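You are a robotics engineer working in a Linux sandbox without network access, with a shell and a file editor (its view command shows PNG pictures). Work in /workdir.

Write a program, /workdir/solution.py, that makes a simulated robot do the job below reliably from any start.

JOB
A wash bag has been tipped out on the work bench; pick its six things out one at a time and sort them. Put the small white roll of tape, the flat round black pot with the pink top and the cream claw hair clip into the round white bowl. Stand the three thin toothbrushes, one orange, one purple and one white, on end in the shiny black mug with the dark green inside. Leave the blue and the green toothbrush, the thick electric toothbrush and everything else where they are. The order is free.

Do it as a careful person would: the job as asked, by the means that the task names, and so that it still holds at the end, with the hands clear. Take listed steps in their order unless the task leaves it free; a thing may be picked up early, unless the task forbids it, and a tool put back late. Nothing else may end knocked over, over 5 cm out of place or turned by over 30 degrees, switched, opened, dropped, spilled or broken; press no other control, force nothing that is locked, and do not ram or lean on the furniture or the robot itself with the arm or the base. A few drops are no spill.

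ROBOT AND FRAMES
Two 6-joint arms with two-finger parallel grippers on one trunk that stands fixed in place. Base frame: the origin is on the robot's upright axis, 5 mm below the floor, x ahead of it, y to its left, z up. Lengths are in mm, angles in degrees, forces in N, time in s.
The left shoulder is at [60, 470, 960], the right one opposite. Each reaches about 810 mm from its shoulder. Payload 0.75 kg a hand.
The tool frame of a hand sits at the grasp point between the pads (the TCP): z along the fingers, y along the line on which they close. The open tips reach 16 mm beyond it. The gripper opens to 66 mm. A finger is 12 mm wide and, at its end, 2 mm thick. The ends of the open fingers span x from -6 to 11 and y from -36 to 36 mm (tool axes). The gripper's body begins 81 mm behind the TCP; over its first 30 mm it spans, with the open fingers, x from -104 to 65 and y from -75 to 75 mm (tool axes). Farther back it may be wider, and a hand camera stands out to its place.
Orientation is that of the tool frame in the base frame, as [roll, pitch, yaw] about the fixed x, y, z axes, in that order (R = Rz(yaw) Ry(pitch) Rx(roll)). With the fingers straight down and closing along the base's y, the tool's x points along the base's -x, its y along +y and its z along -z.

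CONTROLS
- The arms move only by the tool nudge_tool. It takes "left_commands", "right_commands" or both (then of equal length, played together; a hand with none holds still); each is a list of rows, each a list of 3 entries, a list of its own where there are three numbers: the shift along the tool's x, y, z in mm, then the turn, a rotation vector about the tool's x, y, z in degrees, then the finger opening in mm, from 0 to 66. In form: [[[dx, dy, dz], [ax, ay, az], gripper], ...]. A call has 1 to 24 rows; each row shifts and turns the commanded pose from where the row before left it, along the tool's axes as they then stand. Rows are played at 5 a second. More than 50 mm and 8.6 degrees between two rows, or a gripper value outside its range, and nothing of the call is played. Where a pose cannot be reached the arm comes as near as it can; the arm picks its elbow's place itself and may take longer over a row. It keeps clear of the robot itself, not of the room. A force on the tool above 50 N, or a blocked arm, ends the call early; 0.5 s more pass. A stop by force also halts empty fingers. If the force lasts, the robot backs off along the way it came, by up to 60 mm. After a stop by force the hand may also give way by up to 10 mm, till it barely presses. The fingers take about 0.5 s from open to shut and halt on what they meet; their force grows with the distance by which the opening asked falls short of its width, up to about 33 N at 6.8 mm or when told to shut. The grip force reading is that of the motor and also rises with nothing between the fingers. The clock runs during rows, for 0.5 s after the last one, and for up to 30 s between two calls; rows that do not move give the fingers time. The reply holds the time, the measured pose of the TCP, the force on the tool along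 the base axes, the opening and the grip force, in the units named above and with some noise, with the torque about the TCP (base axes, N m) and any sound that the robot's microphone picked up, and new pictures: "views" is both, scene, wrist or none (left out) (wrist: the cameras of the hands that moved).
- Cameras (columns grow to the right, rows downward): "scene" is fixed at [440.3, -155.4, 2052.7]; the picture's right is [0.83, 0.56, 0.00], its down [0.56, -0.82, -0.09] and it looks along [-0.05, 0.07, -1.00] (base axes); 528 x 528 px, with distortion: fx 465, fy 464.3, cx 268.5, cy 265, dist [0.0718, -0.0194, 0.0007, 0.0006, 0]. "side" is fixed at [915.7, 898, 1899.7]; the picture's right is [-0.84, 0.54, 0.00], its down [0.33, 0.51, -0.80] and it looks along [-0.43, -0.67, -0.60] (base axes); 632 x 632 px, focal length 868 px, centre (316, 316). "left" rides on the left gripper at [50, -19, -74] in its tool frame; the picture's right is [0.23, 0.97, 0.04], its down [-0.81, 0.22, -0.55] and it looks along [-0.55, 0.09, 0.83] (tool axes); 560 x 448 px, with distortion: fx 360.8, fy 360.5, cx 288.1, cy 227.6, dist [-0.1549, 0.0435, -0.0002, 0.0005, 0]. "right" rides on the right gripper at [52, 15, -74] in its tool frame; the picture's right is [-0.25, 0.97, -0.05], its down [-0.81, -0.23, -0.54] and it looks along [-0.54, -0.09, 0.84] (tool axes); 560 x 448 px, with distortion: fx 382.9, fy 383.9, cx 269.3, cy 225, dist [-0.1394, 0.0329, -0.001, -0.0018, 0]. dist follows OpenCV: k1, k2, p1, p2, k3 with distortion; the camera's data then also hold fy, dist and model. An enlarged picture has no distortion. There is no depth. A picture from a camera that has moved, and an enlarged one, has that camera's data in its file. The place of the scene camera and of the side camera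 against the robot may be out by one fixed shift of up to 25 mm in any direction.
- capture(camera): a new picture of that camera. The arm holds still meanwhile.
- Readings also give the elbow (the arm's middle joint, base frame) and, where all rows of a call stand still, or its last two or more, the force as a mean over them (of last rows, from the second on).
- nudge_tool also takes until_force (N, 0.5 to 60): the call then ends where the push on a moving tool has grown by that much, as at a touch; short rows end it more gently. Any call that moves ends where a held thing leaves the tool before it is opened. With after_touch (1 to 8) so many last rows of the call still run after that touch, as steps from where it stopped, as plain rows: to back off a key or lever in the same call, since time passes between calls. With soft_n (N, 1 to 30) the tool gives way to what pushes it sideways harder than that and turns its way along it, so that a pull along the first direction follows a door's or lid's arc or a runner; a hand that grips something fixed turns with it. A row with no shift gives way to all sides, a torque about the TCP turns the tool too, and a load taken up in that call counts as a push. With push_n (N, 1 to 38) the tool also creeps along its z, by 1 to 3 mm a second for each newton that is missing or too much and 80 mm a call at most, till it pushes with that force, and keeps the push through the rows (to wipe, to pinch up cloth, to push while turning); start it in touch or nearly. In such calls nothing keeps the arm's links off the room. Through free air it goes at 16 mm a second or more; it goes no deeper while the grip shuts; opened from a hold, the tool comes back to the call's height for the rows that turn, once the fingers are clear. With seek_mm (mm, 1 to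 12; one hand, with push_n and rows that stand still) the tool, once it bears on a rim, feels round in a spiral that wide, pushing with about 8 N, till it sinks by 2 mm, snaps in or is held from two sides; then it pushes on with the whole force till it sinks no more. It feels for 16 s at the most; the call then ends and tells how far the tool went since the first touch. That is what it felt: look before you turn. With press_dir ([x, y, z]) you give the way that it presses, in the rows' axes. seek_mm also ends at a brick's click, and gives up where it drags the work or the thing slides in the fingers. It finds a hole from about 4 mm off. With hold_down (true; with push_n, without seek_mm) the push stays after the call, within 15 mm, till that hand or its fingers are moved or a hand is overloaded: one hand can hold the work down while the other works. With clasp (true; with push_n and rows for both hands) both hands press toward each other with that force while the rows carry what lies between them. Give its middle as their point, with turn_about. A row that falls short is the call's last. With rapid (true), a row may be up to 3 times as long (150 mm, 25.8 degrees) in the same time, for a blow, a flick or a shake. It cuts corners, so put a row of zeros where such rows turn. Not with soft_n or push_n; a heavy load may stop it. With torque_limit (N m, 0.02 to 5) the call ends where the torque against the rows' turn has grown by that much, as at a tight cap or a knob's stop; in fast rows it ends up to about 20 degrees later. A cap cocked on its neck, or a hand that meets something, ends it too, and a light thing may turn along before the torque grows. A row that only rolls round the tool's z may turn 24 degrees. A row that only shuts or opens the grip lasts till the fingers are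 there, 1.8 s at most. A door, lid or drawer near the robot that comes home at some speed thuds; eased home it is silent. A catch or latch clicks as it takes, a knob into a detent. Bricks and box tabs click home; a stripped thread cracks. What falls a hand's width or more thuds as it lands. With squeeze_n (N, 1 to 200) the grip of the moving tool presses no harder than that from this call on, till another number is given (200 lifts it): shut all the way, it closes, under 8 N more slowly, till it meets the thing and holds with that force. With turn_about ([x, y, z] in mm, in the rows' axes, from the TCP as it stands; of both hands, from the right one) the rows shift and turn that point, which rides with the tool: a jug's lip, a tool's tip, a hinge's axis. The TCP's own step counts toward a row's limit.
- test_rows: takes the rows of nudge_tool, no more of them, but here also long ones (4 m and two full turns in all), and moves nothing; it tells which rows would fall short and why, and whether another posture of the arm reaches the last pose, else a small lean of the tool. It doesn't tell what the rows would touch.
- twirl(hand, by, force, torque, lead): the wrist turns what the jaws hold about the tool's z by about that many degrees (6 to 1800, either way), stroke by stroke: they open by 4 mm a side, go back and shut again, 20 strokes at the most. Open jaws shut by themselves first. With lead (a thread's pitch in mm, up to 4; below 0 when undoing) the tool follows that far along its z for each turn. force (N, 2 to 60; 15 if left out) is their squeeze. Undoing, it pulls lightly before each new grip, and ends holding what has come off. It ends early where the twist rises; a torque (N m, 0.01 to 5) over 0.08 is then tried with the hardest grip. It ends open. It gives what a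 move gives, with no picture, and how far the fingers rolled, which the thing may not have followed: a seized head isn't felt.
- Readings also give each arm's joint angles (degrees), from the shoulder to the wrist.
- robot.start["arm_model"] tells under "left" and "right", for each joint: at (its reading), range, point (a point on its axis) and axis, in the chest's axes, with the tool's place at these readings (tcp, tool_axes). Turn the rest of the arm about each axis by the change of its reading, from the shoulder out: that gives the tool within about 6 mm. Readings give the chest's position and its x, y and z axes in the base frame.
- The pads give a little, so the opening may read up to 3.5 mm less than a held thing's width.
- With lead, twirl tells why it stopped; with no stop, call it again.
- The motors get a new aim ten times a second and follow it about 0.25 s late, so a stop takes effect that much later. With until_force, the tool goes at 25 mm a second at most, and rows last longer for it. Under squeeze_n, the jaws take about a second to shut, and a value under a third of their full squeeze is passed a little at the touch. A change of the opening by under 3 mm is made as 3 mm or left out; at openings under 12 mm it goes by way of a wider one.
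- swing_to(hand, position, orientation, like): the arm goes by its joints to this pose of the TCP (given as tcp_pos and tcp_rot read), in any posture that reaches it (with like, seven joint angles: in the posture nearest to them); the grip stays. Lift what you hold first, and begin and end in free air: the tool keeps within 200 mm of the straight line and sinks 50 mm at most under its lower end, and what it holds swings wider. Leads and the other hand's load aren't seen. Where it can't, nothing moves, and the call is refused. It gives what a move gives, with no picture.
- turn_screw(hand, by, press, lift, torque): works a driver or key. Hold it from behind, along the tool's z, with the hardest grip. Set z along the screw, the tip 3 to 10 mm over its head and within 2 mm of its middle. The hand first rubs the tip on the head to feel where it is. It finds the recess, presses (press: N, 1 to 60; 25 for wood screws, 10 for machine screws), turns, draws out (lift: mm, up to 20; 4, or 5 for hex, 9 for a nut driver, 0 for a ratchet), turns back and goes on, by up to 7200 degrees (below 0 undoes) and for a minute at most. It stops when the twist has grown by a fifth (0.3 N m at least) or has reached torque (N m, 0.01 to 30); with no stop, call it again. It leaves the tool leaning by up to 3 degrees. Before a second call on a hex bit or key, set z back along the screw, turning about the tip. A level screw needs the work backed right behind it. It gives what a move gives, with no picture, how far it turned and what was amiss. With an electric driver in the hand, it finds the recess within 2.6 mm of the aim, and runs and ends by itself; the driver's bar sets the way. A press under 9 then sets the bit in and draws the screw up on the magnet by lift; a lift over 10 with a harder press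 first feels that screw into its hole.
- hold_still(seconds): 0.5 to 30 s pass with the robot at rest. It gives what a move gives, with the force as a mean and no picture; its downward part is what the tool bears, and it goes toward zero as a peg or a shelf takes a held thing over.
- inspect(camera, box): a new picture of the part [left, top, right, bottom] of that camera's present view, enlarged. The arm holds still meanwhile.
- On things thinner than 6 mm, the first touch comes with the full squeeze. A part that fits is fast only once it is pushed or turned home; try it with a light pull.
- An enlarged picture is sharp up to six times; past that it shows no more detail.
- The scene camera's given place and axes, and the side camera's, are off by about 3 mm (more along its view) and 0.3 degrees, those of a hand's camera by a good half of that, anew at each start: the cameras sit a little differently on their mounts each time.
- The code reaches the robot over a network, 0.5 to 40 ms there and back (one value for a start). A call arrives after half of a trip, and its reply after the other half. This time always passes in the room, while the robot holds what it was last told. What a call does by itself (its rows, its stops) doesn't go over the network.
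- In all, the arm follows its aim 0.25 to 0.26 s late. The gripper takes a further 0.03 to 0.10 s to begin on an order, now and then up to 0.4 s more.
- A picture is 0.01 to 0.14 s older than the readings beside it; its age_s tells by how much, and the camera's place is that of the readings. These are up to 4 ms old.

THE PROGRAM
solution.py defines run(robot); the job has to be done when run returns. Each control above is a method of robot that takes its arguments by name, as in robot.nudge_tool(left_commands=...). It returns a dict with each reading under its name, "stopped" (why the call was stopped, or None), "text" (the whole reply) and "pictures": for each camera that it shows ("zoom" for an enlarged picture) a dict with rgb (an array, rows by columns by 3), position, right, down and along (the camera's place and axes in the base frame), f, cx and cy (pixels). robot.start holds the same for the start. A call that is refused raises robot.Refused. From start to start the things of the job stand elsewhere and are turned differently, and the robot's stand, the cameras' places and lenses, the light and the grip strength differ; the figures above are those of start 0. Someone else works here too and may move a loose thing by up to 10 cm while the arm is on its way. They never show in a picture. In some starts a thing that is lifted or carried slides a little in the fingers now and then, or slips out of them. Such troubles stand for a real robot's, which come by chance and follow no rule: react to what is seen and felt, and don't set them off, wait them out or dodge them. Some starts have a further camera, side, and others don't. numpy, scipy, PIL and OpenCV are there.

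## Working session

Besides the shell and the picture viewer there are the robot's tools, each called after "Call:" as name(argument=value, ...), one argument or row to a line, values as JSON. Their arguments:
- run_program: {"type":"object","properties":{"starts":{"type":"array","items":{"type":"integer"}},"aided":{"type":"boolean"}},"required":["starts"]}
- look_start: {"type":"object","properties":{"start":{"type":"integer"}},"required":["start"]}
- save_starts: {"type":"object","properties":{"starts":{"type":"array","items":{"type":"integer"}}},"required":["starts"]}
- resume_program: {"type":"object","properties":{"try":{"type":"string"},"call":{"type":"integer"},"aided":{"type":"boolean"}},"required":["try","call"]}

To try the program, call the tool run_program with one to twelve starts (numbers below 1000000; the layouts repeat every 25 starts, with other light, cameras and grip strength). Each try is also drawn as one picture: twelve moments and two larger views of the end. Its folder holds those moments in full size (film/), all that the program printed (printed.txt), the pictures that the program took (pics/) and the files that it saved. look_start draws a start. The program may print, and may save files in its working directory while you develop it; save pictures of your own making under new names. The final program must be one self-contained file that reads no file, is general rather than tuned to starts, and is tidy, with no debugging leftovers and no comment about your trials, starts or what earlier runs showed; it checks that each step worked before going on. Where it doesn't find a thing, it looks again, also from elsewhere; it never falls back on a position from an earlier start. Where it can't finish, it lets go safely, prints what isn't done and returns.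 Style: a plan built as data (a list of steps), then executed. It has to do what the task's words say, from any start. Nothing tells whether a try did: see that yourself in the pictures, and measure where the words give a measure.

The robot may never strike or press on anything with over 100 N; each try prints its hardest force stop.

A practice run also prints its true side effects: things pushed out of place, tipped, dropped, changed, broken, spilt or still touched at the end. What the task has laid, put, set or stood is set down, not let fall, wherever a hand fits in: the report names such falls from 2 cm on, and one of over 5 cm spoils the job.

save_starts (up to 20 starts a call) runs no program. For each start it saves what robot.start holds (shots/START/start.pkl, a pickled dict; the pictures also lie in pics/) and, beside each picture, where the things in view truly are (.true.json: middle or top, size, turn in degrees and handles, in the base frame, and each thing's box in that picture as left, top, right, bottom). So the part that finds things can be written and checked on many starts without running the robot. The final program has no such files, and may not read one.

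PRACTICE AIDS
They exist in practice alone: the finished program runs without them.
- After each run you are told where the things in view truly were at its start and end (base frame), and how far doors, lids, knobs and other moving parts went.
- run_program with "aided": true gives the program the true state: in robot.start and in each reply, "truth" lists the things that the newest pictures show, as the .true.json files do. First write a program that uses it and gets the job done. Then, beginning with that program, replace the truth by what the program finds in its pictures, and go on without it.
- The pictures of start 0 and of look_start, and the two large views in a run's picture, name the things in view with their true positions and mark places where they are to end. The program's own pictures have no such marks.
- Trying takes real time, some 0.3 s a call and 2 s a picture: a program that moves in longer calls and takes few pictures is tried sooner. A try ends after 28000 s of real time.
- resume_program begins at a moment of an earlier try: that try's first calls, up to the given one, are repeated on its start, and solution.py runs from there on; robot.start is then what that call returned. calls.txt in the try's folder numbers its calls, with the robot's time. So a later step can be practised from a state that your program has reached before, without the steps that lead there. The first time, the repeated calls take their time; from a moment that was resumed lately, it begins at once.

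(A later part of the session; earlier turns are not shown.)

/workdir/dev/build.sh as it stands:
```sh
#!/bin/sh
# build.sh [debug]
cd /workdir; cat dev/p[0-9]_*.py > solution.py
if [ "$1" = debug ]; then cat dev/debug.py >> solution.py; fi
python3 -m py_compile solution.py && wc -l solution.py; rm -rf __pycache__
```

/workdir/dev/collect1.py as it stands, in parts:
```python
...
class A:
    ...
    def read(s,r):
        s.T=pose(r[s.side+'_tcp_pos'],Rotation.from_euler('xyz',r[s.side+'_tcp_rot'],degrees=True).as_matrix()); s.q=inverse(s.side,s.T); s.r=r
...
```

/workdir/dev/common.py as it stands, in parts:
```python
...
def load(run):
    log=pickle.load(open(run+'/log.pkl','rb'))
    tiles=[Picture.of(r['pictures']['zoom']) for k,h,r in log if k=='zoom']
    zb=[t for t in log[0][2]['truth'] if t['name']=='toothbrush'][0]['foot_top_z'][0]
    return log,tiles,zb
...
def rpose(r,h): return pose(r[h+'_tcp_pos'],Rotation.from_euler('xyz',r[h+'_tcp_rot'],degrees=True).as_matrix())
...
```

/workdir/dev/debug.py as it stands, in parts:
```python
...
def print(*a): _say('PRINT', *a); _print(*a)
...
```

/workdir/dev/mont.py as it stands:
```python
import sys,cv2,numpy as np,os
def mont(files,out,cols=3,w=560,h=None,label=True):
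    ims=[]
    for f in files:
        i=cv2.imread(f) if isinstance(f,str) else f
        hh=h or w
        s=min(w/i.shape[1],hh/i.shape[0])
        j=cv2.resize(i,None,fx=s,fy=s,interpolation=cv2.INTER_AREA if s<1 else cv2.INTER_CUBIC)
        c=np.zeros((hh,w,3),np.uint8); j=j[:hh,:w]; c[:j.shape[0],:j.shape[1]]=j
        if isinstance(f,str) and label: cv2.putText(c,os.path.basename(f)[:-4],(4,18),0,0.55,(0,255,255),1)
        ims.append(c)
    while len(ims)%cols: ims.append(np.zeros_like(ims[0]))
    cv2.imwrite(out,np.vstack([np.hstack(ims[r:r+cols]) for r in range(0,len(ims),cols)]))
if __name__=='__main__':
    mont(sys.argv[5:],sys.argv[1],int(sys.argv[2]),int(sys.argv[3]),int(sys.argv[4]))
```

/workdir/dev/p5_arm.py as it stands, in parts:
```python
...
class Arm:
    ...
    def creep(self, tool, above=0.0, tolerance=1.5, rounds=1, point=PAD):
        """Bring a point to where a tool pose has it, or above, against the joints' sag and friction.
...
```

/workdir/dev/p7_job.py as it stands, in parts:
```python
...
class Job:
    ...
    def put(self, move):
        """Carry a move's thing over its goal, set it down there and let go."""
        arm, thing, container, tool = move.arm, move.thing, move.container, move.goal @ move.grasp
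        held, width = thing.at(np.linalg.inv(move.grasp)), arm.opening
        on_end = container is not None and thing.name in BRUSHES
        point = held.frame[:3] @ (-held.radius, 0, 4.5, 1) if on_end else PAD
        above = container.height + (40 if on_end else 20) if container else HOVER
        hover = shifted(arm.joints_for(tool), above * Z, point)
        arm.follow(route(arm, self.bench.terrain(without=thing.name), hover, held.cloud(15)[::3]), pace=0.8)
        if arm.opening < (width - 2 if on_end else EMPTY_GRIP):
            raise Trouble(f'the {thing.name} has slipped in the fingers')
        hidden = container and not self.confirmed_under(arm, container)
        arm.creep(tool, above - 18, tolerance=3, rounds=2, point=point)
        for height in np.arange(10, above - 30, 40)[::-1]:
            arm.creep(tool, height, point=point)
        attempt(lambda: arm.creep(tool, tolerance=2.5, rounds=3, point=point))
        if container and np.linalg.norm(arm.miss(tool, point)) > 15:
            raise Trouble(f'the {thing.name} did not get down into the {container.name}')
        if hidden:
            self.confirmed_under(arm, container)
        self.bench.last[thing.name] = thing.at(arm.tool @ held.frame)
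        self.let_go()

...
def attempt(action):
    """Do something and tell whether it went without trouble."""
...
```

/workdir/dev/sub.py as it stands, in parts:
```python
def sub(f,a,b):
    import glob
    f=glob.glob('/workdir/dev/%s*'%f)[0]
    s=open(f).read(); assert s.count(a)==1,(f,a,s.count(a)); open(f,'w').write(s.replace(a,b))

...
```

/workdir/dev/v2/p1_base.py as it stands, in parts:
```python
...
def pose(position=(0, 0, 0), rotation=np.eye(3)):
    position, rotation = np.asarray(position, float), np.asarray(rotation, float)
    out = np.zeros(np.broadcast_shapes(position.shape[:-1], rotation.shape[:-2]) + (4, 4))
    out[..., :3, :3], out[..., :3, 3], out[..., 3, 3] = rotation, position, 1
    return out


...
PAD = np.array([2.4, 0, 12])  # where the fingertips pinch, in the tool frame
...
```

```bash
cd /workdir && cat dev/p4*.py dev/p6*.py
```

```text
# ------------------------------------------------------- where the hands are
# The readings are off by millimetres and degrees, and the scene camera by more. All places are
# therefore kept as the scene camera sees them, and a hand finds itself there by the wood's grain.

# The edges of a fingertip as the hand's camera sees them; y counts from the finger's inner face.
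FINGERTIP_OUTLINE = np.array([[-8.3, 1.5, 0], [-2.6, 0, 16], [7.4, 0, 16], [7.4, 1.6, 16], [10.2, 9.6, 0]])
# Sections of a finger: z, lowest x, highest x, inner y, outer y.
FINGER_SECTIONS = np.array([[16, -2.6, 7.4, 0, 1.6], [0, -8.3, 10.2, 1, 9.6], [-33, -22, 17, 3, 25],
                            [-55, -32, 28, 4, 29]])
ERROR_SPREAD = np.array([0.8, 0.3, 0.3, 2.5, 2, 2, 12, 12, 14])  # six joints, then the shoulder's place
SIGHTING_SPREAD = np.r_[1, 1, 1, np.radians([0.2] * 3)]
GOOD_MATCH = 0.55


def both_fingers(points, opening):
    return np.array([(points + opening / 2 * Y) * (1, side, 1) for side in (-1, 1)])


def mount_error(pictures, opening):
    """How far a hand's camera sits from its given place, from the fingertips in pictures in the tool frame."""
    def contrast(errors, lights, width):
        pixels = pictures[0].project(edges - np.asarray(errors)[..., None, None, None, :])
        along = pixels[..., -1:, :, :, :] - pixels[..., :1, :, :, :]
        outward = along[..., ::-1] * [[[-1, 1]], [[1, -1]]] / np.linalg.norm(along, axis=-1, keepdims=True)
        outside, inside = (np.moveaxis(pixels + reach * outward, -1, 0)[::-1] for reach in (width, -width))
        steps = [map_coordinates(light, outside, order=1) - map_coordinates(light, inside, order=1)
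                 for light in lights]
        return np.mean(np.tanh(np.divide(steps, 80)) * (2, 1, 0.3, 2), axis=(0, -1, -2, -3))

    corners = both_fingers(FINGERTIP_OUTLINE, opening)
    edges = np.linspace(corners[:, :-1], corners[:, 1:], 12)[1:-1]
    soft, sharp = ([blur(picture.data['rgb'].mean(axis=-1), sigma) for picture in pictures] for sigma in (1.5, 0.8))
    trials = np.transpose(combinations(np.arange(-6, 7.0), np.arange(-6, 7.0), np.arange(-10, 11.0)))
    rough = trials[contrast(trials, soft, 3).argmax()]
    return rough + climb(lambda change: contrast(rough + change, sharp, 1.2), np.full(3, 0.7))


def finger_pieces(opening):
    """Points that span each finger, with a margin, in the tool frame."""
    corners = np.array([[[x, y, z] for x in (x0 - 2, x1 + 2) for y in (y0 - 2, y1 + 2)]
                        for z, x0, x1, y0, y1 in FINGER_SECTIONS])
    return list(both_fingers(np.linspace(corners[:-1], corners[1:], 12).reshape(-1, 3), opening))


def masked(picture, tool, pieces):
    """A picture with the pixels marked that some convex pieces of a tool hide."""
    hidden = np.zeros(picture.data['rgb'].shape[:2], np.uint8)
    for piece in pieces:
        paint(hidden, picture.cells(apply(tool, piece)), 1)
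    return replace(picture, hidden=hidden)


class GrainMatcher:
    """Finds the pose from which a hand's picture shows the same wood grain as the bench view."""

    def __init__(self, bench, picture):
        self.bench, self.picture = bench, picture
        points = bench.points[::8, ::8]
        near = np.linalg.norm(points - picture.eye, axis=-1) < 120 + 1.4 * (picture.eye[2] - bench.level)
        points = points[picture.colours_at(points)[1] & near & bench.wood[::8, ::8]][:, :2]
        self.area = (points.min(axis=0) - 16, points.max(axis=0) + 16) if len(points) > 30 else None

    def hand_grain(self, frame, cell):
        view = TopView([replace(self.picture, frame=frame)], self.bench.level, self.area, cell)
        logs = blur(view.logs, 0.8)
        slope = np.hypot(cv2.Sobel(logs, -1, 1, 0), cv2.Sobel(logs, -1, 0, 1)).mean(axis=-1) / 8
        smooth = shrunk(view.seen & (slope < 0.05), 3 - cell)
        return view, view.grain(smooth, 1), smooth

    def bench_grain(self, cell, margin=0):
        first = (self.area[0] - self.bench.corner).astype(int) - margin * cell
        shape = tuple((self.area[1] - self.area[0]).astype(int) + 2 * margin * cell)
        return [np.ascontiguousarray(window(layer, first, shape)[::cell, ::cell])
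                for layer in (self.bench.grains[cell], self.bench.wood.astype(np.float32))]

    def slid(self, frame, reach):
        """The level shift of a pose, within reach, that matches best; with its score."""
        margin = int(reach // 2)
        _, grain, smooth = self.hand_grain(frame, 2)
        wanted, wood = self.bench_grain(2, margin)
        overlap = cv2.matchTemplate(wood, smooth.astype(np.float32), cv2.TM_CCORR)
        scores = cv2.matchTemplate(wanted, grain, cv2.TM_CCORR) / np.sqrt(np.abs(overlap) + 50)
        shift = 2 * (np.array(np.unravel_index(scores.argmax(), scores.shape)) - margin)
        return scores.max(), displaced(frame, np.r_[shift, 0, 0, 0, 0])

    def refined(self, frame, cell, rounds):
        """The pose improved on all six axes by Gauss-Newton steps; with its correlation first."""
        wanted, wood = self.bench_grain(cell)
        for _ in range(rounds):
            view, grain, smooth = self.hand_grain(frame, cell)
            used = shrunk(smooth & (wood > 0), 1)
            if used.sum() * cell ** 2 < 1500:
                return 0.0, frame
            slope = np.stack([g[used] for g in np.gradient((grain + wanted) / 2, cell)], axis=-1)
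            rays = view.points[used] - view.eye
            slope = np.c_[slope, -np.sum(slope * rays[:, :2], axis=1) / rays[:, 2]]
            slope = np.c_[slope, np.cross(rays, slope)]
            miss = (grain - wanted)[used]
            weighted = slope.T / (1 + miss ** 2)
            curvature = weighted @ slope + np.diag([0.01] * 3 + [100] * 3)
            step = 1.6 * np.linalg.solve(curvature, weighted @ miss)
            frame = displaced(frame, step)
            if np.abs(step[:3]).max() < 0.04 * cell:
                break
        return np.corrcoef(grain[used], wanted[used])[0, 1], frame

    def search(self, guesses, reach):
        """The best match near any of the guessed poses."""
        if self.area is None:
            return 0.0, guesses[0]
        starts = sorted((self.slid(guess, reach) for guess in guesses), key=lambda start: -start[0])
        best = max((self.refined(frame, 2, 20) for _, frame in starts[:4]), key=lambda match: match[0])
        best = self.refined(self.slid(best[1], 12)[1], 2, 20)
        return self.refined(best[1], 1, 12)


def calibrate(arms, eye, free_scale):
    """Fit each arm's joint offsets and shoulder shift to its sightings.

    A wrong bench level scales all that the scene camera sees about its eye. With free_scale that
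    factor is fitted too, taken out of the sightings and returned.
    """
    def rescaled(tools, unknowns):
        return pose(eye + (tools[:, :3, 3] - eye) * (1 + unknowns[-1] * scale_spread), tools[:, :3, :3])

    def misses(unknowns):
        parts = [unknowns]
        for arm, errors in zip(arms, unknowns[:-1].reshape(-1, 9) * ERROR_SPREAD):
            joints, tools = map(np.array, zip(*arm.sightings))
            expected = forward(SHOULDERS[arm.side] + errors[6:], joints + errors[:6])
            miss = difference(rescaled(tools, unknowns), expected) / SIGHTING_SPREAD
            parts.append(np.ravel(miss / (1 + np.square(miss).sum(axis=1, keepdims=True) / 12) ** 0.3))
        return np.concatenate(parts)

    arms, scale_spread = [arm for arm in arms if arm.sightings], 0.1 * free_scale
    unknowns = least_squares(misses, np.r_[np.ravel([arm.errors / ERROR_SPREAD for arm in arms]), 0]).x
    for arm, errors in zip(arms, unknowns[:-1].reshape(-1, 9) * ERROR_SPREAD):
        joints, tools = map(np.array, zip(*arm.sightings))
        arm.errors, arm.sightings = errors, list(zip(joints, rescaled(tools, unknowns)))
    return 1 + unknowns[-1] * scale_spread


# ----------------------------------------------------------------- obstacles

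GAPS = np.array([0, 2, 4, 6, 10, 16, 24, 34])


def gripper_points(opening):
    """Points on the gripper, and the gap that each should keep."""
    z = np.array([16, 8, 0, -10, -22, -36, -55])
    x0, x1, y0, y1 = (np.interp(-z, -FINGER_SECTIONS[:, 0], column) for column in FINGER_SECTIONS.T[1:])
    finger = np.vstack([np.c_[x, y1, z] for x in (x0, x1)] + [np.c_[x, y0, z][2::2] for x in (x0, x1)])
    boxes = [np.transpose(combinations(*(np.linspace(low, high, (high - low) // 26 + 2) for low, high in box)))
             for box in HAND_BOXES]
    points = np.vstack([*both_fingers(finger, min(opening, WIDE_OPEN)), *boxes])
    return points, np.interp(-points[:, 2], (-16, 76), (6, 28))


def clutter_cells(view, things):
    """The cells that show neither wood nor any of the things."""
    clutter = view.seen & shrunk(view.bench, 8) & ~view.wood & ~grown(covered(view, things), 8)
    return grown(shrunk(grown(clutter, 1), 5), 2)


def clutter_heights(view, clutter):
    """How tall the things that aren't part of the job may be, on a 2 mm grid.

    Each is taken to be a column no taller than its outline allows; yellow ones are flat.
    """
    count, labels = cv2.connectedComponents(clutter.astype(np.uint8))
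    yellow = grown(shrunk(view.colours['yellow'] > 0.5, 2), 18)
    girth = cv2.distanceTransform((clutter & ~yellow).astype(np.uint8), cv2.DIST_L2, 3)
    limit = np.minimum(6 * np.array(maximum(girth, labels, range(count))), 175)[labels]
    limit = np.where(yellow, 45, limit)[::2, ::2]
    heights, upright = np.zeros(limit.shape, np.float32), clutter[::2, ::2].copy()
    for height in range(5, 180, 10):
        heights[upright] = height + 5
        upright[upright] = view.sample(clutter.astype(np.float32), view.points[::2, ::2][upright] + height * Z) > 0.5
        upright &= limit > height
    return heights


class Terrain:
    """The heights of all that stands on the bench, on a 2 mm grid, widened by each of the GAPS."""

    def __init__(self, view, clutter, things):
        self.corner, self.level = view.corner, view.level
        self.heights = np.zeros_like(clutter)
        for thing in things:
            cloud = thing.cloud()
            np.maximum.at(self.heights, self.index(cloud), cloud[:, 2] - view.level)
        self.heights = np.maximum(cv2.morphologyEx(self.heights, cv2.MORPH_CLOSE, np.ones((3, 3))), clutter)
        discs = [cv2.getStructuringElement(cv2.MORPH_ELLIPSE, (gap + 1,) * 2) for gap in GAPS.tolist()]
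        solid = np.where(self.heights > 0, self.heights, -6)
        self.widened = np.stack([cv2.dilate(solid, disc) for disc in discs], axis=-1) + GAPS.astype(np.float32)
        self.roomy = shrunk(view.bench & view.seen, 40)[::2, ::2] & (self.widened[..., -2] < GAPS[-2])

    def index(self, points):
        cells = np.round((points[..., :2] - self.corner) / 2).astype(int).clip(0, np.subtract(self.heights.shape, 1))
        return cells[..., 0], cells[..., 1]

    def crowding(self, frames, points, wanted):
        """For each pose of some points: zero if all keep their gaps, one at a touch, more the deeper they hit."""
        result = np.zeros(len(frames))
        for first in range(0, len(frames), 2000):
            placed = apply(frames[first:first + 2000], points)
            over = (placed[..., 2:] - self.level).astype(np.float32) - self.widened[self.index(placed)]
            clear = np.sum(over > 0, axis=-1)
            each = np.where(clear, ramp(GAPS[clear - 1], wanted, 0), 1.1 + 0.6 * ramp(over[..., 0], 0, -30))
            result[first:first + 2000] = each.max(axis=-1) + 0.2 * each.mean(axis=-1)
        return result


def route(arm, terrain, goal, load=np.empty((0, 3))):
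    """Waypoints to the goal joints: up by the shoulder, across as low as is safe, and down again."""
    points = np.vstack([gripper_points(max(arm.grip, arm.opening))[0], load])
    rise, fall = combinations(*[np.arange(0, 46, 5)] * 2)
    up, down = arm.aim - np.outer(rise, SHOULDER), goal - np.outer(fall, SHOULDER)
    tools = pose(-12 * Z) @ arm.tool_at(np.linspace(up, down, 30))
    crowding = terrain.crowding(tools.reshape(-1, 4, 4), points, GAPS[-1]).reshape(30, -1).max(axis=0)
    too_far_back = np.minimum(up[:, 1], down[:, 1]) < JOINT_LOW[1]
    best = np.argmin(rise + fall + 300 * crowding + 1000 * too_far_back)
    return [up[best], down[best], goal]


# ------------------------------------------------------------ choosing a move

RELAY_COST = 3.0
HOPELESS = 32.0


@dataclass
class Grasps:
    """Tool poses in a thing's frame, each with its cost, the thing's width there and the opening to come with."""
    frames: np.ndarray
    costs: np.ndarray
    widths: np.ndarray
    openings: np.ndarray


@dataclass
class Move:
    """One arm takes a thing by a grasp and sets it down: in its container, or on the bench on the way there."""
    cost: float
    arm: Arm
    thing: Thing
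    grasp: np.ndarray
    width: float
    opening: float
    goal: np.ndarray
    container: Thing = None


def grasps_for(thing):
    holds = np.array([astuple(hold) for hold in thing.shape.holds])
    if thing.shape.yaws:
        hold, yaw, pitch, roll = combinations(range(len(holds)), (0, 180), range(-54, 55, 9), (-10, 0, 10))
    else:
        hold, yaw, pitch, roll = combinations(range(len(holds)), range(0, 360, 15), range(-45, 46, 15), [0])
    x, tip, widths, play, costs = (holds[hold] * (thing.scale, thing.scale, thing.scale, 1, 1)).T
    openings = np.minimum(widths + 2 * play, WIDE_OPEN)
    frames = turn(Z, yaw) @ turn(X, roll) @ turn(Y, 180 + pitch) @ pose(-PAD)
    lowest = apply(frames, FINGERTIP_OUTLINE)[..., 2].min(axis=1) - np.abs(frames[:, 2, 1]) * openings / 2
    slant = np.square(pitch / 50) ** 2 if thing.name in BRUSHES else np.square(pitch / 40)
    costs = costs + slant + np.square(roll / 12) + ramp(pitch, 0, -90)
    return Grasps(pose(np.outer(x, X) + np.outer(tip - lowest, Z)) @ frames, costs, widths, openings)


def bowl_goals(thing, bowl, terrain):
    """Poses on the bowl's floor or on what lies there; low ones by the wall leave room for more."""
    room = max(0.56 * bowl.radius - thing.radius, 8)
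    spots = np.vstack([np.zeros(3), circle(room, count=8), circle(room + 9, count=8)])
    tips = np.concatenate([turn(X, (0, -18, 18)), turn(Y, (-18, 18))])
    spot, yaw, tip = combinations(range(len(spots)), range(0, 360, 30), range(len(tips)))
    frames = pose(bowl.place + spots[spot]) @ turn(Z, yaw) @ tips[tip]
    points = apply(frames, thing.at(pose()).cloud(8))
    ground = np.maximum(terrain.heights[terrain.index(points)], FLOOR)
    rise = np.max(terrain.level + ground - points[..., 2], axis=1) + 1
    return pose(np.outer(rise, Z)) @ frames, (rise - FLOOR) / 10 + 0.6 * (spot == 0) + 0.5 * (tip > 0)


def mug_goals(brush, mug, terrain):
    """Poses with the foot just above the mug's floor and the handle close to the rim that it is to lean on."""
    heading, back, aside, spin = combinations(range(0, 360, 20), (-6, 6, 16), (-18, -9, 0, 9, 18), (-40, 0, 40))
    frames = pose(4 * Z) @ standing(brush, mug, heading, back, aside, gap=10, spin=spin)
    crowding = terrain.crowding(frames, brush.at(pose()).cloud(15), 8)
    return frames, 2 * crowding ** 2 + np.square(spin / 60) + np.square(np.hypot(back, aside) / 26)


def bench_goals(thing, terrain):
    """Poses on bare wood, well away from the bench's edge and from other things."""
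    x, y, yaw = combinations(range(300, 601, 35), range(-500, 301, 40), range(0, 360, 30))
    frames = pose(np.c_[x, y, np.full(len(x), terrain.level + 1)]) @ turn(Z, yaw)
    return frames[terrain.roomy[terrain.index(apply(frames, thing.at(pose()).cloud(15)[::3]))].all(axis=1)]


def efforts(arm, terrain, frames, grasps, opening, bound=HOPELESS):
    """The cost of holding a thing at each pose (rows) by each grasp (columns); infinite past the bound."""
    result = np.full((len(frames), len(grasps)), np.inf)
    for rows in np.array_split(np.arange(len(frames)), len(frames) // 40 + 1):
        tools = frames[rows, None] @ grasps
        joints = arm.joints_for(tools)
        slack = np.minimum(joints - JOINT_LOW, JOINT_HIGH - joints).min(axis=-1)
        costs = 1.5 * ramp(slack, 12, 0) ** 2 + np.square(joints[..., 3] / 90)
        hopeful = (slack > 0) & (costs <= np.broadcast_to(bound, result.shape)[rows])
        costs[hopeful] += 8 * terrain.crowding(tools[hopeful], *gripper_points(opening)) ** 3
        result[rows] = np.where(hopeful, costs, np.inf)
    return result


def pick_costs(arm, terrain, thing, grasps, failures):
    """The cost of each grasp where the thing lies, with the fingers open and shut; more if it has failed."""
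    tools = thing.frame @ grasps.frames
    costs = grasps.costs + np.square(tools[:, 2, 1] / 0.3)
    for both in set(zip(grasps.widths, grasps.openings)):
        alike = (grasps.widths == both[0]) & (grasps.openings == both[1])
        costs[alike] += np.maximum(*(efforts(arm, terrain, pose()[None], tools[alike], one)[0] for one in both))
    for failure in failures:
        costs += 3 * ramp(np.linalg.norm(difference(tools, failure) / np.repeat((30, 0.7), 3), axis=1), 1, 0)
    return costs


def choose_move(thing, container, arms, terrain, failures):
    """The cheapest next move: straight into the container, or to a place from which that is easy."""
    def cheapest(arm, ends, frames, into):
        totals = picks[arm] + ends
        end, k = np.unravel_index(totals.argmin(), totals.shape)
        return Move(totals.min(), arm, thing, grasps.frames[k], grasps.widths[k], grasps.openings[k], frames[end], into)

    grasps = grasps_for(thing)
    opening = grasps.openings.max()
    goals, goal_costs = (mug_goals if container.name == 'mug' else bowl_goals)(thing, container, terrain)
    bound = 4 + goal_costs.min() - goal_costs[:, None] - grasps.costs / 2
    picks, finishes, moves = {}, {}, []
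    for arm in arms:
        ends = goal_costs[:, None] + efforts(arm, terrain, goals, grasps.frames, opening, bound)
        picks[arm], finishes[arm] = pick_costs(arm, terrain, thing, grasps, failures), grasps.costs + ends.min(axis=0)
        moves.append(cheapest(arm, ends, goals, container))
    spots = bench_goals(thing, terrain)
    least = RELAY_COST + np.min(list(picks.values())) + np.min(list(finishes.values()))
    if len(spots) and least < min(move.cost for move in moves):
        visits = {arm: efforts(arm, terrain, spots, grasps.frames, opening, 1.0) for arm in arms}
        onward = np.min([visits[arm] + finishes[arm] for arm in arms], axis=(0, 2))
        onward += RELAY_COST + np.linalg.norm(spots[:, :3, 3] - thing.place, axis=1) / 400
        moves += [cheapest(arm, visits[arm] + onward[:, None], spots, None) for arm in arms]
    best = min(moves, key=lambda move: move.cost)
    if best.cost > HOPELESS:
        print(f'there is no safe way to bring the {thing.name} to the {container.name}')
        return None
    return best


def choose_rest(move, terrain):
    """A begun move changed to put its thing down again: on free wood nearby, or else where it came from."""
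    spots = np.concatenate([[move.thing.frame], bench_goals(move.thing, terrain)])
    costs = efforts(move.arm, terrain, spots, move.grasp[None], move.opening)[:, 0]
    costs[0] += RELAY_COST
    best = np.argmin(costs + np.linalg.norm(spots[:, :3, 3] - move.arm.tool[:3, 3], axis=1) / 400)
    return replace(move, goal=spots[best], container=None)
```

```bash
cd /workdir && cat dev/debug.py dev/an2.sh dev/an.py dev/mv.py dev/sub.py; ls runs | tail -20; ls runs/013_start106
```

```text
# ---- DEBUG (dev builds only)
import pickle as _pk, time as _tm, traceback as _tb
np.set_printoptions(suppress=True, precision=1, linewidth=220)
_LOG = []; _TXT = []; _CLK = [0, 0]
def _say(*a): _TXT.append('[%d %.0fs] ' % (_CLK[1], _CLK[0]) + ' '.join(str(x) for x in a))
def _wrap(owner, name, after):
    get = (lambda: owner[name]) if isinstance(owner, dict) else (lambda: getattr(owner, name))
    try: f = get()
    except (KeyError, AttributeError): return
    def g(*a, **k):
        t = _tm.process_time(); r = f(*a, **k)
        try: after(r, _tm.process_time() - t, *a, **k)
        except Exception: _say('hook failed', name, _tb.format_exc()[-300:])
        return r
    owner.__setitem__(name, g) if isinstance(owner, dict) else setattr(owner, name, g)
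def _slim(r):
    r = dict(r)
    r['pictures'] = {k: {**p, 'rgb': cv2.imencode('.png', np.ascontiguousarray(p['rgb']))[1]} for k, p in (r.get('pictures') or {}).items()}
    return r
class _Spy:
    def __init__(s, robot): s._r = robot; s.start = robot.start; s.Refused = robot.Refused; _LOG.append(('start', {}, _slim(robot.start)))
    def __getattr__(s, name):
        def f(**k):
            r = getattr(s._r, name)(**k); _CLK[0] = r.get('clock', _CLK[0]); _CLK[1] += 1
            _LOG.append((name, k, _slim(r)))
            if r.get('stopped'): _say('STOPPED', r['stopped'])
            for l in r['text'].splitlines():
                if 'sound' in l.lower() or 'heard' in l.lower(): _say('SOUND', l[:200])
            return r
        return f
def _yaw(t): return round(float(np.degrees(np.arctan2(t.frame[1, 0], t.frame[0, 0]))))
_G = globals()
_wrap(Arm, 'sight', lambda r, t, s, m, j, **k: _say('sight', s.side, r, '%.2f' % m[0], difference(m[1] @ np.linalg.inv(s.mount), s.tool_at(j)) * np.r_[1, 1, 1, [57.3] * 3]))
_wrap(Job, 'get_bearings', lambda r, t, s: _say('bearings %.1fs level %.1f' % (t, s.bench.view.level), [(len(a.sightings), a.errors) for a in s.arms]))
def _tdump(x): return (x.name, [sh is x.shape for sh in SHAPES[x.name]].index(True), x.frame, x.scale)
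def _upd(r, t, s, *a):
    _say('view %.1fs' % t, ' '.join('%s%s%s%s/%d' % (x.name[:4], '*' * (x.name in s.stored), '~' * _tdump(x)[1], (x.place - s.view.level * Z).round().astype(int).tolist(), _yaw(x)) for x in s.things()).replace(', ', ','))
    _LOG[-1][2]['things'] = [_tdump(x) for x in s.things()]; _LOG[-1][2]['level'] = s.view.level
_wrap(Bench, 'update', _upd)
_wrap(_G, 'new_area', lambda r, t, v, c: _say('  new_area', c[0].name, r))
_wrap(_G, 'choose_move', lambda m, t, th, *a: m and _say('MOVE', th.name, m.arm.side, 'final' if m.container else 'relay', 'cost %.1f %.1fs' % (m.cost, t), 'grasp', (m.grasp @ pose(PAD))[:3, 3], m.grasp[:3, 2].round(2).tolist(), 'open %.0f' % m.opening, 'q', m.arm.joints_for(th.frame @ m.grasp).round(), m.arm.joints_for(m.goal @ m.grasp).round(), 'goal', m.goal[:3, 3].round()))
_wrap(Arm, 'creep', lambda r, t, s, tool, above=0, point=PAD, **k: _say('  creep', round(above), 'miss', s.miss(tool, point) + above * Z, 'turn', np.degrees(difference(tool, s.tool)[3:])))
_wrap(Arm, 'set_grip', lambda r, t, s, o, **k: _say('  grip', round(o), '->', s.opening))
_wrap(Edges, 'snapped', lambda r, t, s, th, *a: _say('  snapped', th.name, r.place - th.place, '%.2f vis %.2f' % s.support(r), 'was %.2f' % s.support(th)[0]))
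_JOB = []
_wrap(Job, '__init__', lambda r, t, s, *a: _JOB.append(s))
def _snap(r, t, s):
    l = _JOB[0].carrying
    _LOG[-1][2]['state'] = dict(side=s.side, tool=s.tool, mount=s.mount, load=l and (_tdump(l.thing), l.grasp))
_wrap(Arm, 'snapshot', _snap)
_PEEK = True
def _peek(r, t, s, w, **k):
    if _PEEK and _JOB[0].carrying and len(w) == 3: s.snapshot()
_wrap(Arm, 'follow', _peek)
_wrap(Arm, 'set_grip', lambda r, t, s, o, **k: _PEEK and k and s.snapshot())
_print = print
def print(*a): _say('PRINT', *a); _print(*a)
_run = run
def run(robot):
    try: _run(_Spy(robot))
    except Exception: _say(_tb.format_exc()); raise
    finally:
        import resource; _say('cpu %.0f' % _tm.process_time(), 'rss', resource.getrusage(0).ru_maxrss // 1024)
        open('debug.txt', 'w').write('\n'.join(_TXT) + '\n'); _pk.dump(_LOG, open('log.pkl', 'wb'))
#!/bin/sh
# only the moves with something unusual
cd /workdir; export OMP_NUM_THREADS=1
python3 dev/an.py "$@" | sed 's/ t-\?[0-9] / /g; s/\(H\[[^]]*\]\)\(.*\) \1/\1\2/' | grep -E '^==|PRINT|STOP|SOUND|ODD|Trace|Error| [RF] [0-9][0-9]\.|/\.[0-5]|\[[^]]*[0-9][0-9][],]|new[0-9]{3} '
python3 dev/mv.py "$@" | grep -E ' ([89]|[0-9][0-9])( |$)'
# an.py RUN.. : per move summary with in-hand error against truth
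exec(open('/workdir/dev/common.py').read())
TN={'bowl':'washing bowl','mug':'tooth mug','pot':'gel pot','tape':'tape roll','clip':'hair clip'}
def mk(d): return Thing(d[0],SHAPES[d[0]][d[1]],d[2],d[3])
f=lambda a:','.join('%.0f'%x for x in a)
for run in sys.argv[1:]:
  for d in sorted(glob.glob(f'/workdir/runs/{run}*')):
    log=pickle.load(open(d+'/log.pkl','rb')); ev=[]
    for l in open(d+'/debug.txt'):
        m=re.match(r'\[(\d+) \d+s\] +(.*)',l)
        if m: ev.append((int(m.group(1)),m.group(2)))
        else: print(l.rstrip())
    off=None
    for i,(n,k,r) in enumerate(log):
        st=r.get('state')
        if st and st['load'] and r.get('truth') and not log[i-1][2].get('state'):
            th=mk(st['load'][0]); fr=st['tool']@np.linalg.inv(st['load'][1]); c=fr[:3]@[0,0,th.height/2,1]
            T=[t for t in r['truth'] if t['name']==TN.get(th.name,'toothbrush')]
            if not T: continue
            t=min(T,key=lambda t:np.linalg.norm(t['centre']-c))
            if 'squeeze_n' in log[i-1][1]: off=t['centre']-c
            else: ev.append((i,'H[%s]'%f(t['centre']-c-off)+' t%.0f'%(t['tilt']-np.degrees(np.arccos(fr[2,2])))))
    print('\n==',d[-11:],end='')
    for i,e in sorted(ev,key=lambda e:e[0]):
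        w=e.replace(' toothbrush','').split()
        vec=[np.array(x.replace(',',' ').split(),float) for x in re.findall(r'\[([-\d., e]+)\]',e)] if w[0] in('MOVE','creep','snapped','sight') else []
        if w[0]=='MOVE': print('\n%d %s %s %s %s x%.0f o%s'%(i,w[1][:4],w[2][0],w[3][0].upper(),w[5],vec[0][0],w[w.index('open')+1]),end=' ')
        elif w[0]=='creep':
            if np.linalg.norm(vec[0])>(3.5 if w[1]=='0' else 7): print('c%s[%s]'%(w[1],f(vec[0])),end=' ')
        elif w[0]=='snapped': print('s%.0f/%s/%s'%(np.linalg.norm(vec[0]),w[-5][1:],w[-3]),end=' ')
        elif w[0]=='grip' and w[1]=='0': print('g'+w[3],end=' ')
        elif w[0]=='sight':
            if w[2]=='False' and float(w[3])>0.55: print('rej',end=' ')
        elif w[0]=='new_area': print('new'+w[2],end=' ')
        elif w[0][0] in 'HPS': print(e[:70],end=' ')
        elif w[0]=='bearings': print(' sightings',re.findall(r'\((\d), array',e),end='')
        elif w[0]=='view' and '~' in e: print('ODD',re.findall(r'\w+\*?~',e),end=' ')
print()
# mv.py RUN.. : when the containers (and other things) were pushed (aided runs)
exec(open('/workdir/dev/common.py').read())
for run in sys.argv[1:]:
  for d in sorted(glob.glob(f'/workdir/runs/{run}*/log.pkl')):
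    log=pickle.load(open(d,'rb')); last={}; out=[]; tag={}
    for l in open(d[:-7]+'debug.txt'):
        m=re.match(r'\[(\d+) \d+s\] +(creep \d+|grip \d+|MOVE \w+)',l)
        if m: tag[int(m.group(1))]=m.group(2)
    what=''
    for i,(n,k,r) in enumerate(log):
        if tag.get(i,'').startswith('MOVE'): what=tag[i][5:9]
        names=[t['name'] for t in r.get('truth') or []]
        for t in r.get('truth') or []:
            if names.count(t['name'])>1 or 'centre' not in t or t['name'] in('tape roll','gel pot','hair clip','toothbrush','fifth hair clip jaw','tablet','rechargeable battery'): continue
            c=np.array(t['centre']); dd=np.linalg.norm(c-last.get(t['name'],c)); last[t['name']]=c
            if 3<dd<150: out.append('%s@%d %s %s %.0f'%(t['name'].split()[-1],i,what,next((tag[j] for j in range(i,i+2) if j in tag),'after '+tag.get(i-1,'')).replace(' ',''),dd))
    print(d[-15:-8],' | '.join(out))
def sub(f,a,b):
    import glob
    f=glob.glob('/workdir/dev/%s*'%f)[0]
    s=open(f).read(); assert s.count(a)==1,(f,a,s.count(a)); open(f,'w').write(s.replace(a,b))

def between(f,a,b,new):
    import glob
    f=glob.glob('/workdir/dev/%s*'%f)[0]; s=open(f).read(); i=s.index(a); j=s.index(b,i) if b else len(s); open(f,'w').write(s[:i]+new+s[j:])
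010_start22
010_start23
010_start9
011_start12
012_start0
012_start10
012_start12
012_start16
012_start20
012_start21
012_start3
012_start9
013_start101
013_start102
013_start104
013_start105
013_start106
013_start108
013_start113
013_start124
calls.txt
debug.txt
film
film.png
log.pkl
pics
printed.txt
solution.py
```

```bash
cd /workdir && grep -n "MOVE clip" -A26 runs/013_start106/debug.txt | cut -c1-230 | tail -32; cat runs/013_start106/printed.txt
```

```text
48-[92 152s]   creep 32 miss [ 0.3  0.1 -0.3] turn [-1.8  1.3 -0. ]
49-[93 153s]   creep 10 miss [ 0.4 -0.8 -1.4] turn [-0.5  0.6 -0.1]
50-[94 154s]   creep 0 miss [-0.1 -2.1 -2.2] turn [-0.4  0.5 -0.1]
51-[96 156s]   grip 58 -> 57.9
52-[104 164s] view 0.4s bowl[429,213,0]/9 mug[369,-355,0]/1 oran[408,-108,0]/88 purp[454,-114,0]/98 whit[506,-142,0]/-87 clip[329,-21,0]/90 tape*[446,197,4]/0 pot*[441,201,20]/0
53:[104 164s] MOVE clip left final cost 2.5 0.6s grasp [ 0.   0.  29.3] [-0.0, 0.0, -1.0] open 57 q [-62.  48.  50.   1.  82.  29.] [-33.  20.  93.   1.  66. 119.] goal [429. 236. 862.]
54-[106 172s] sight left True 0.85 [-0.8  1.6 -0.7  0.2  0.3  0. ]
55-[106 172s]   snapped clip [ 1.3 -1.5  0. ] 0.89 vis 0.92 was 0.70
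56-[107 173s]   creep 19 miss [-0.1  0.7 -1. ] turn [2.  1.1 0.2]
57-[108 174s]   creep 4 miss [ 0.6 -0.5  3.8] turn [0.6 0.3 0.2]
58-[108 174s]   creep 0 miss [ 0.6 -0.5 -0.2] turn [0.6 0.3 0.2]
59-[109 177s]   grip 0 -> 24.9
60-[115 185s] sight left True 0.73 [ 1.   3.4 -0.4  0.3  0.   0. ]
61-[115 185s]   snapped bowl [-0.4  0.2  0. ] 0.80 vis 1.16 was 0.79
62-[116 187s]   creep 67 miss [-0.5  0.7  0.6] turn [4.3 5.8 0.5]
63-[117 188s]   creep 50 miss [0.1 0.7 1.9] turn [3.2 3.8 0.4]
64-[118 189s]   creep 10 miss [-1.   0.3 -0.5] turn [1.  0.6 0.4]
65-[121 192s]   creep 0 miss [ 1.1 -1.1  8.6] turn [-0.2 -1.4  0.2]
66-[123 193s]   grip 57 -> 57.0
67-[131 201s]   new_area bowl 11283
68-[131 201s] view 0.7s bowl[448,212,0]/10 mug[369,-355,0]/1 oran[408,-107,0]/88 purp[454,-114,0]/98 whit[506,-142,0]/-87 tape*[465,195,4]/0 pot*[460,200,20]/0 clip*[427,238,25]/5
69-[131 201s] MOVE orange toothbrush right final cost 0.8 2.9s grasp [19.4  0.   7.3] [-0.31, 0.0, -0.95] open 25 q [ 52.  55.  44. -11.  98. 145.] [  4.  21.  98.  34. 103.  39.] goal [ 348. -336.  923.]
70-[133 213s] sight right True 0.76 [ 2.5  2.  -1.9 -0.3 -0.1  0. ]
71-[133 213s]   snapped orange toothbrush [-1.9 -1.   0. ] 0.93 vis 0.69 was 0.74
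72-[134 214s]   creep 15 miss [-0.6  0.1 -1.4] turn [ 0.1  0.1 -0.1]
73-[135 215s]   creep 4 miss [0.7 0.3 1.9] turn [ 0.7 -0.5  0. ]
74-[136 216s]   creep 0 miss [ 0.8  0.3 -1.6] turn [ 0.8 -0.5  0.2]
75-[137 217s]   grip 0 -> 10.5
76-[143 226s] sight right True 0.85 [-1.  -1.  -0.1  0.3 -0.1 -0.1]
77-[143 226s]   snapped mug [0.1 0.3 0. ] 0.92 vis 0.93 was 0.92
78-[144 227s]   creep 118 miss [-0.7 -1.   0.1] turn [-4.6  9.7  5.5]
79-[145 228s]   creep 90 miss [ 1.4 -0.   0.9] turn [-3.4  6.1  3.5]
```

```bash
cd /workdir && cat dev/common.py; cat > dev/t30.py <<'E'
# per final creep in put: rows commanded & misses
exec(open('/workdir/dev/common.py').read())
for run in sys.argv[1:]:
  for d in sorted(glob.glob(f'/workdir/runs/{run}*')):
    ev=[]
    for l in open(d+'/debug.txt'):
        m=re.match(r'\[(\d+) \d+s\] +(.*)',l)
        if m: ev.append((int(m.group(1)),m.group(2)))
    out=[]
    for k,(i,e) in enumerate(ev):
        if e.startswith('MOVE'): nm=e.split()[1][:4]+('F' if ' final ' in e else 'r'); held=False
        if e.startswith('grip 0'): held=True
        if e.startswith('creep 0') and held:
            pi=[j for j,x in ev[:k] if x.startswith('creep')][-1]
            v=np.array(re.findall(r'\[([-\d., e]+)\]',e)[0].split(),float)
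            out.append('%s n%d h%.0f z%.0f'%(nm,i-pi,np.hypot(*v[:2]),v[2]))
    print(d[-8:],' | '.join(out))
E
OMP_NUM_THREADS=1 python3 dev/t30.py 012 013
```

```text
import sys,pickle,glob,time,json
sys.path.insert(0,'/workdir/dev')
from mont import mont
for _f in sorted(glob.glob('/workdir/dev/p[0-9]_*.py')): exec(compile(open(_f).read(),_f,'exec'))
np.set_printoptions(suppress=True,precision=1,linewidth=200)
RUNS=[f'/workdir/runs/006_start{r}' for r in (1,2,6,13,16,20,24,36)]
def load(run):
    log=pickle.load(open(run+'/log.pkl','rb'))
    tiles=[Picture.of(r['pictures']['zoom']) for k,h,r in log if k=='zoom']
    zb=[t for t in log[0][2]['truth'] if t['name']=='toothbrush'][0]['foot_top_z'][0]
    return log,tiles,zb
def bgr(v): return np.clip(np.exp(v.logs)-8,0,255).astype(np.uint8)[...,::-1].copy()
def rpose(r,h): return pose(r[h+'_tcp_pos'],Rotation.from_euler('xyz',r[h+'_tcp_rot'],degrees=True).as_matrix())
def loadlog(run):
    log=pickle.load(open(f'/workdir/runs/{run}/log.pkl','rb'))
    for n,k,r in log:
        for p in r['pictures'].values(): p['rgb']=cv2.imdecode(p['rgb'],1)
    return log
import re
def surveys(log):
    out=[];cur=[]
    for i,(n,k,r) in enumerate(log+[('x',0,0)]):
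        if n=='inspect': cur.append(r)
        else:
            if len(cur)>2: out.append((i,cur))
            cur=[]
    return out
def truths(replies):
    out={}
    for r in replies:
        for t in r.get('truth') or []: out[(t['name'],tuple(t.get('centre',())))]=t
    return list(out.values())
2_start0 taper n1 h1 z1 | tapeF n1 h1 z0 | potF n1 h2 z-2 | clipr n2 h0 z-0 | clipF n1 h1 z-4 | oranr n1 h0 z-1 | oranF n1 h1 z1 | purpF n1 h2 z-1 | whitr n1 h1 z-1 | whitF n1 h1 z-1
_start10 tapeF n1 h0 z1 | potF n1 h0 z-1 | clipF n1 h1 z-2 | oranr n1 h2 z-0 | oranF n1 h1 z0 | purpr n1 h1 z1 | purpF n1 h0 z-1 | whitr n1 h0 z1 | whitF n2 h1 z1
_start12 tapeF n1 h1 z0 | potF n3 h3 z-6 | clipF n1 h0 z-1 | oranr n1 h1 z-1 | oranF n1 h1 z-2 | purpr n1 h1 z-0 | purpF n1 h1 z0 | whitr n1 h1 z-1 | whitF n1 h1 z-1
_start16 taper n1 h1 z-2 | tapeF n1 h2 z-1 | potF n1 h1 z-0 | clipr n3 h0 z-6 | clipF n3 h2 z-7 | oranF n3 h2 z-2 | purpF n1 h1 z-2 | whitr n1 h0 z1 | whitF n1 h3 z-2
_start20 tapeF n1 h1 z0 | potF n1 h2 z0 | clipF n2 h0 z-2 | oranF n1 h1 z-0 | purpF n1 h1 z0 | purpF n1 h0 z-1 | whitF n1 h1 z-1
_start21 tapeF n1 h1 z-1 | potF n1 h0 z1 | clipF n1 h1 z2 | oranF n1 h0 z-0 | purpr n1 h0 z-0 | purpF n1 h0 z-2 | whitr n1 h1 z0 | whitF n1 h1 z-0
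2_start3 taper n3 h2 z-8 | tapeF n1 h1 z1 | potF n1 h0 z0 | clipr n2 h2 z1 | clipF n1 h1 z0 | oranF n1 h0 z-0 | purpF n1 h1 z-1 | whitF n1 h1 z-1
2_start9 tapeF n1 h0 z-3 | potF n1 h2 z0 | clipF n1 h1 z2 | oranF n1 h3 z-2 | purpF n1 h2 z-2 | whitr n1 h1 z0 | whitF n1 h2 z-3
start101 tapeF n1 h1 z-1 | potF n1 h1 z-1 | clipF n1 h1 z-1 | oranF n1 h2 z3 | purpF n1 h1 z-0 | whitr n1 h2 z-1 | whitF n1 h0 z-1
start102 taper n1 h0 z0 | tapeF n1 h1 z1 | potF n1 h1 z0 | clipF n0 h1 z-3 | oranF n1 h2 z0 | purpF n1 h0 z1 | whitr n1 h1 z-4 | whitF n1 h1 z-1
start104 tapeF n1 h2 z-1 | potF n1 h0 z0 | clipF n1 h1 z-3 | clipF n2 h1 z2 | oranF n1 h2 z-2 | purpF n3 h4 z-4 | whitF n1 h1 z-2
start105 tapeF n1 h1 z-2 | potF n1 h1 z-0 | clipF n3 h3 z-10 | oranr n1 h1 z1 | oranF n1 h1 z1 | purpr n1 h1 z0 | purpF n1 h1 z-0 | whitr n1 h2 z-0 | whitF n1 h1 z-2
start106 tapeF n1 h1 z-0 | potF n1 h1 z-2 | clipr n1 h2 z-2 | clipF n3 h2 z9 | oranF n1 h1 z0 | purpF n1 h2 z0 | whitr n1 h0 z0 | whitF n1 h2 z-2
start108 tapeF n1 h1 z-0 | potF n3 h3 z-6 | clipr n1 h1 z-2 | clipF n1 h0 z-0 | oranF n1 h1 z2 | purpr n1 h0 z0 | purpF n1 h1 z-3 | whitr n1 h1 z0 | whitF n1 h2 z1
start113 tapeF n1 h1 z0 | potF n1 h1 z2 | clipF n1 h1 z-3 | oranF n1 h0 z-0 | purpF n1 h1 z1 | whitF n1 h1 z-1
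start124 taper n1 h1 z-1 | tapeF n1 h2 z0 | potF n1 h1 z-4 | clipF n2 h1 z1 | oranF n1 h1 z-3 | purpF n1 h1 z-1 | whitr n1 h1 z0 | whitF n1 h1 z-0
```

```bash
cd /workdir && cat > dev/t31.py <<'E'
# final creeps with more than one round: how the hand moved per round
exec(open('/workdir/dev/common.py').read())
for run in sys.argv[1:]:
  for d in sorted(glob.glob(f'/workdir/runs/{run}*')):
    ev=[]; log=pickle.load(open(d+'/log.pkl','rb'))
    for l in open(d+'/debug.txt'):
        m=re.match(r'\[(\d+) \d+s\] +(.*)',l)
        if m: ev.append((int(m.group(1)),m.group(2)))
    for k,(i,e) in enumerate(ev):
        if e.startswith('MOVE'): nm=e.split()[1][:4]+('F' if ' final ' in e else 'r'); held=False; side='left' if ' left ' in e else 'right'
        if e.startswith('grip 0'): held=True
        if e.startswith('creep 0') and held:
            pi=[j for j,x in ev[:k] if x.startswith('creep')][-1]
            v=np.array(re.findall(r'\[([-\d., e]+)\]',e)[0].split(),float)
            if i-pi>1:
                P=[(rpose(log[j][2],side)@pose(PAD))[:3,3] for j in range(pi,i+1)]
                print(d[-8:],nm,[ (v+P[-1]-p).round(1).tolist() for p in P], [log[j][2][side+'_force'][2] for j in range(pi,i+1)])
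E
OMP_NUM_THREADS=1 python3 dev/t31.py 012 013
```

```text
2_start0 clipr [[1.9, 0.6, -7.4], [-0.3, -0.4, -5.1], [0.2, 0.2, 0.0]] [-8.0, 7.7, 7.2]
_start10 whitF [[2.5, 2.7, -10.6], [0.3, 2.2, 1.9], [-0.1, 0.7, 1.3]] [1.9, 0.0, -1.4]
_start12 potF [[-0.4, -1.1, -15.3], [-1.0, 1.9, -5.6], [-2.0, 2.7, -5.7], [-2.1, 2.7, -5.7]] [7.9, 12.6, 15.3, 20.8]
_start16 clipr [[0.1, -0.4, -9.5], [0.1, -0.3, -6.1], [0.0, -0.3, -5.9], [0.0, -0.4, -6.0]] [5.0, 2.6, 9.4, 12.9]
_start16 clipF [[-0.8, -1.5, -14.1], [-1.1, -1.0, -7.6], [-1.5, -0.4, -7.5], [-2.1, 0.8, -7.3]] [3.6, 9.9, 16.0, 18.6]
_start16 oranF [[-4.3, -4.4, -7.3], [-3.2, -3.6, -5.2], [-3.7, -1.7, -3.7], [-2.2, 0.0, -2.1]] [2.8, 6.9, 9.7, 13.7]
_start20 clipF [[0.3, -0.0, -7.7], [-0.6, -1.7, -4.6], [0.0, -0.4, -2.0]] [-2.6, 5.5, 1.1]
2_start3 taper [[-0.6, -0.1, -11.1], [-1.8, -1.1, -7.8], [-1.9, -1.3, -7.7], [-1.9, -1.5, -7.7]] [5.5, 9.0, 12.4, 12.4]
2_start3 clipr [[-0.1, -1.6, -10.6], [2.6, 1.5, 0.6], [1.5, 0.5, 1.4]] [5.9, 6.4, -1.8]
start104 clipF [[0.4, 0.8, -9.7], [-0.2, -1.6, -6.1], [0.2, -0.5, 1.7]] [-3.0, 4.8, 2.5]
start104 purpF [[-4.8, -0.4, -8.5], [-5.1, -0.4, -4.3], [-5.1, -0.2, -3.9], [-3.5, -0.4, -3.8]] [2.8, 8.7, 14.1, 15.8]
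start105 clipF [[-0.4, 0.8, -13.4], [-1.8, -2.1, -10.2], [-2.1, -1.8, -9.9], [-2.3, -1.9, -9.7]] [7.7, 17.1, 27.9, 34.0]
start106 clipF [[-1.0, 0.3, -10.6], [-0.9, 0.2, -5.8], [-1.3, 0.6, -5.4], [1.1, -1.1, 8.6]] [5.5, 11.1, 14.7, 5.2]
start108 potF [[0.4, -2.2, -11.5], [-2.8, -0.7, -6.8], [-3.0, -0.7, -6.3], [-3.1, -0.7, -6.3]] [4.7, 12.3, 16.7, 22.8]
start124 clipF [[-0.1, 0.2, -8.7], [-0.4, -1.1, -5.3], [-0.5, -0.6, 0.6]] [2.1, 4.7, 4.7]
```

```bash
cd /workdir && python3 - <<'E'
exec(open('dev/sub.py').read())
sub('p7',"attempt(lambda: arm.creep(tool, tolerance=2.5, rounds=3, point=point))","attempt(lambda: arm.creep(tool, point=point))")
E
sed -i 's/^_PEEK = True/_PEEK = False/' dev/debug.py
sh dev/build.sh debug
```

```text
1518 solution.py
```

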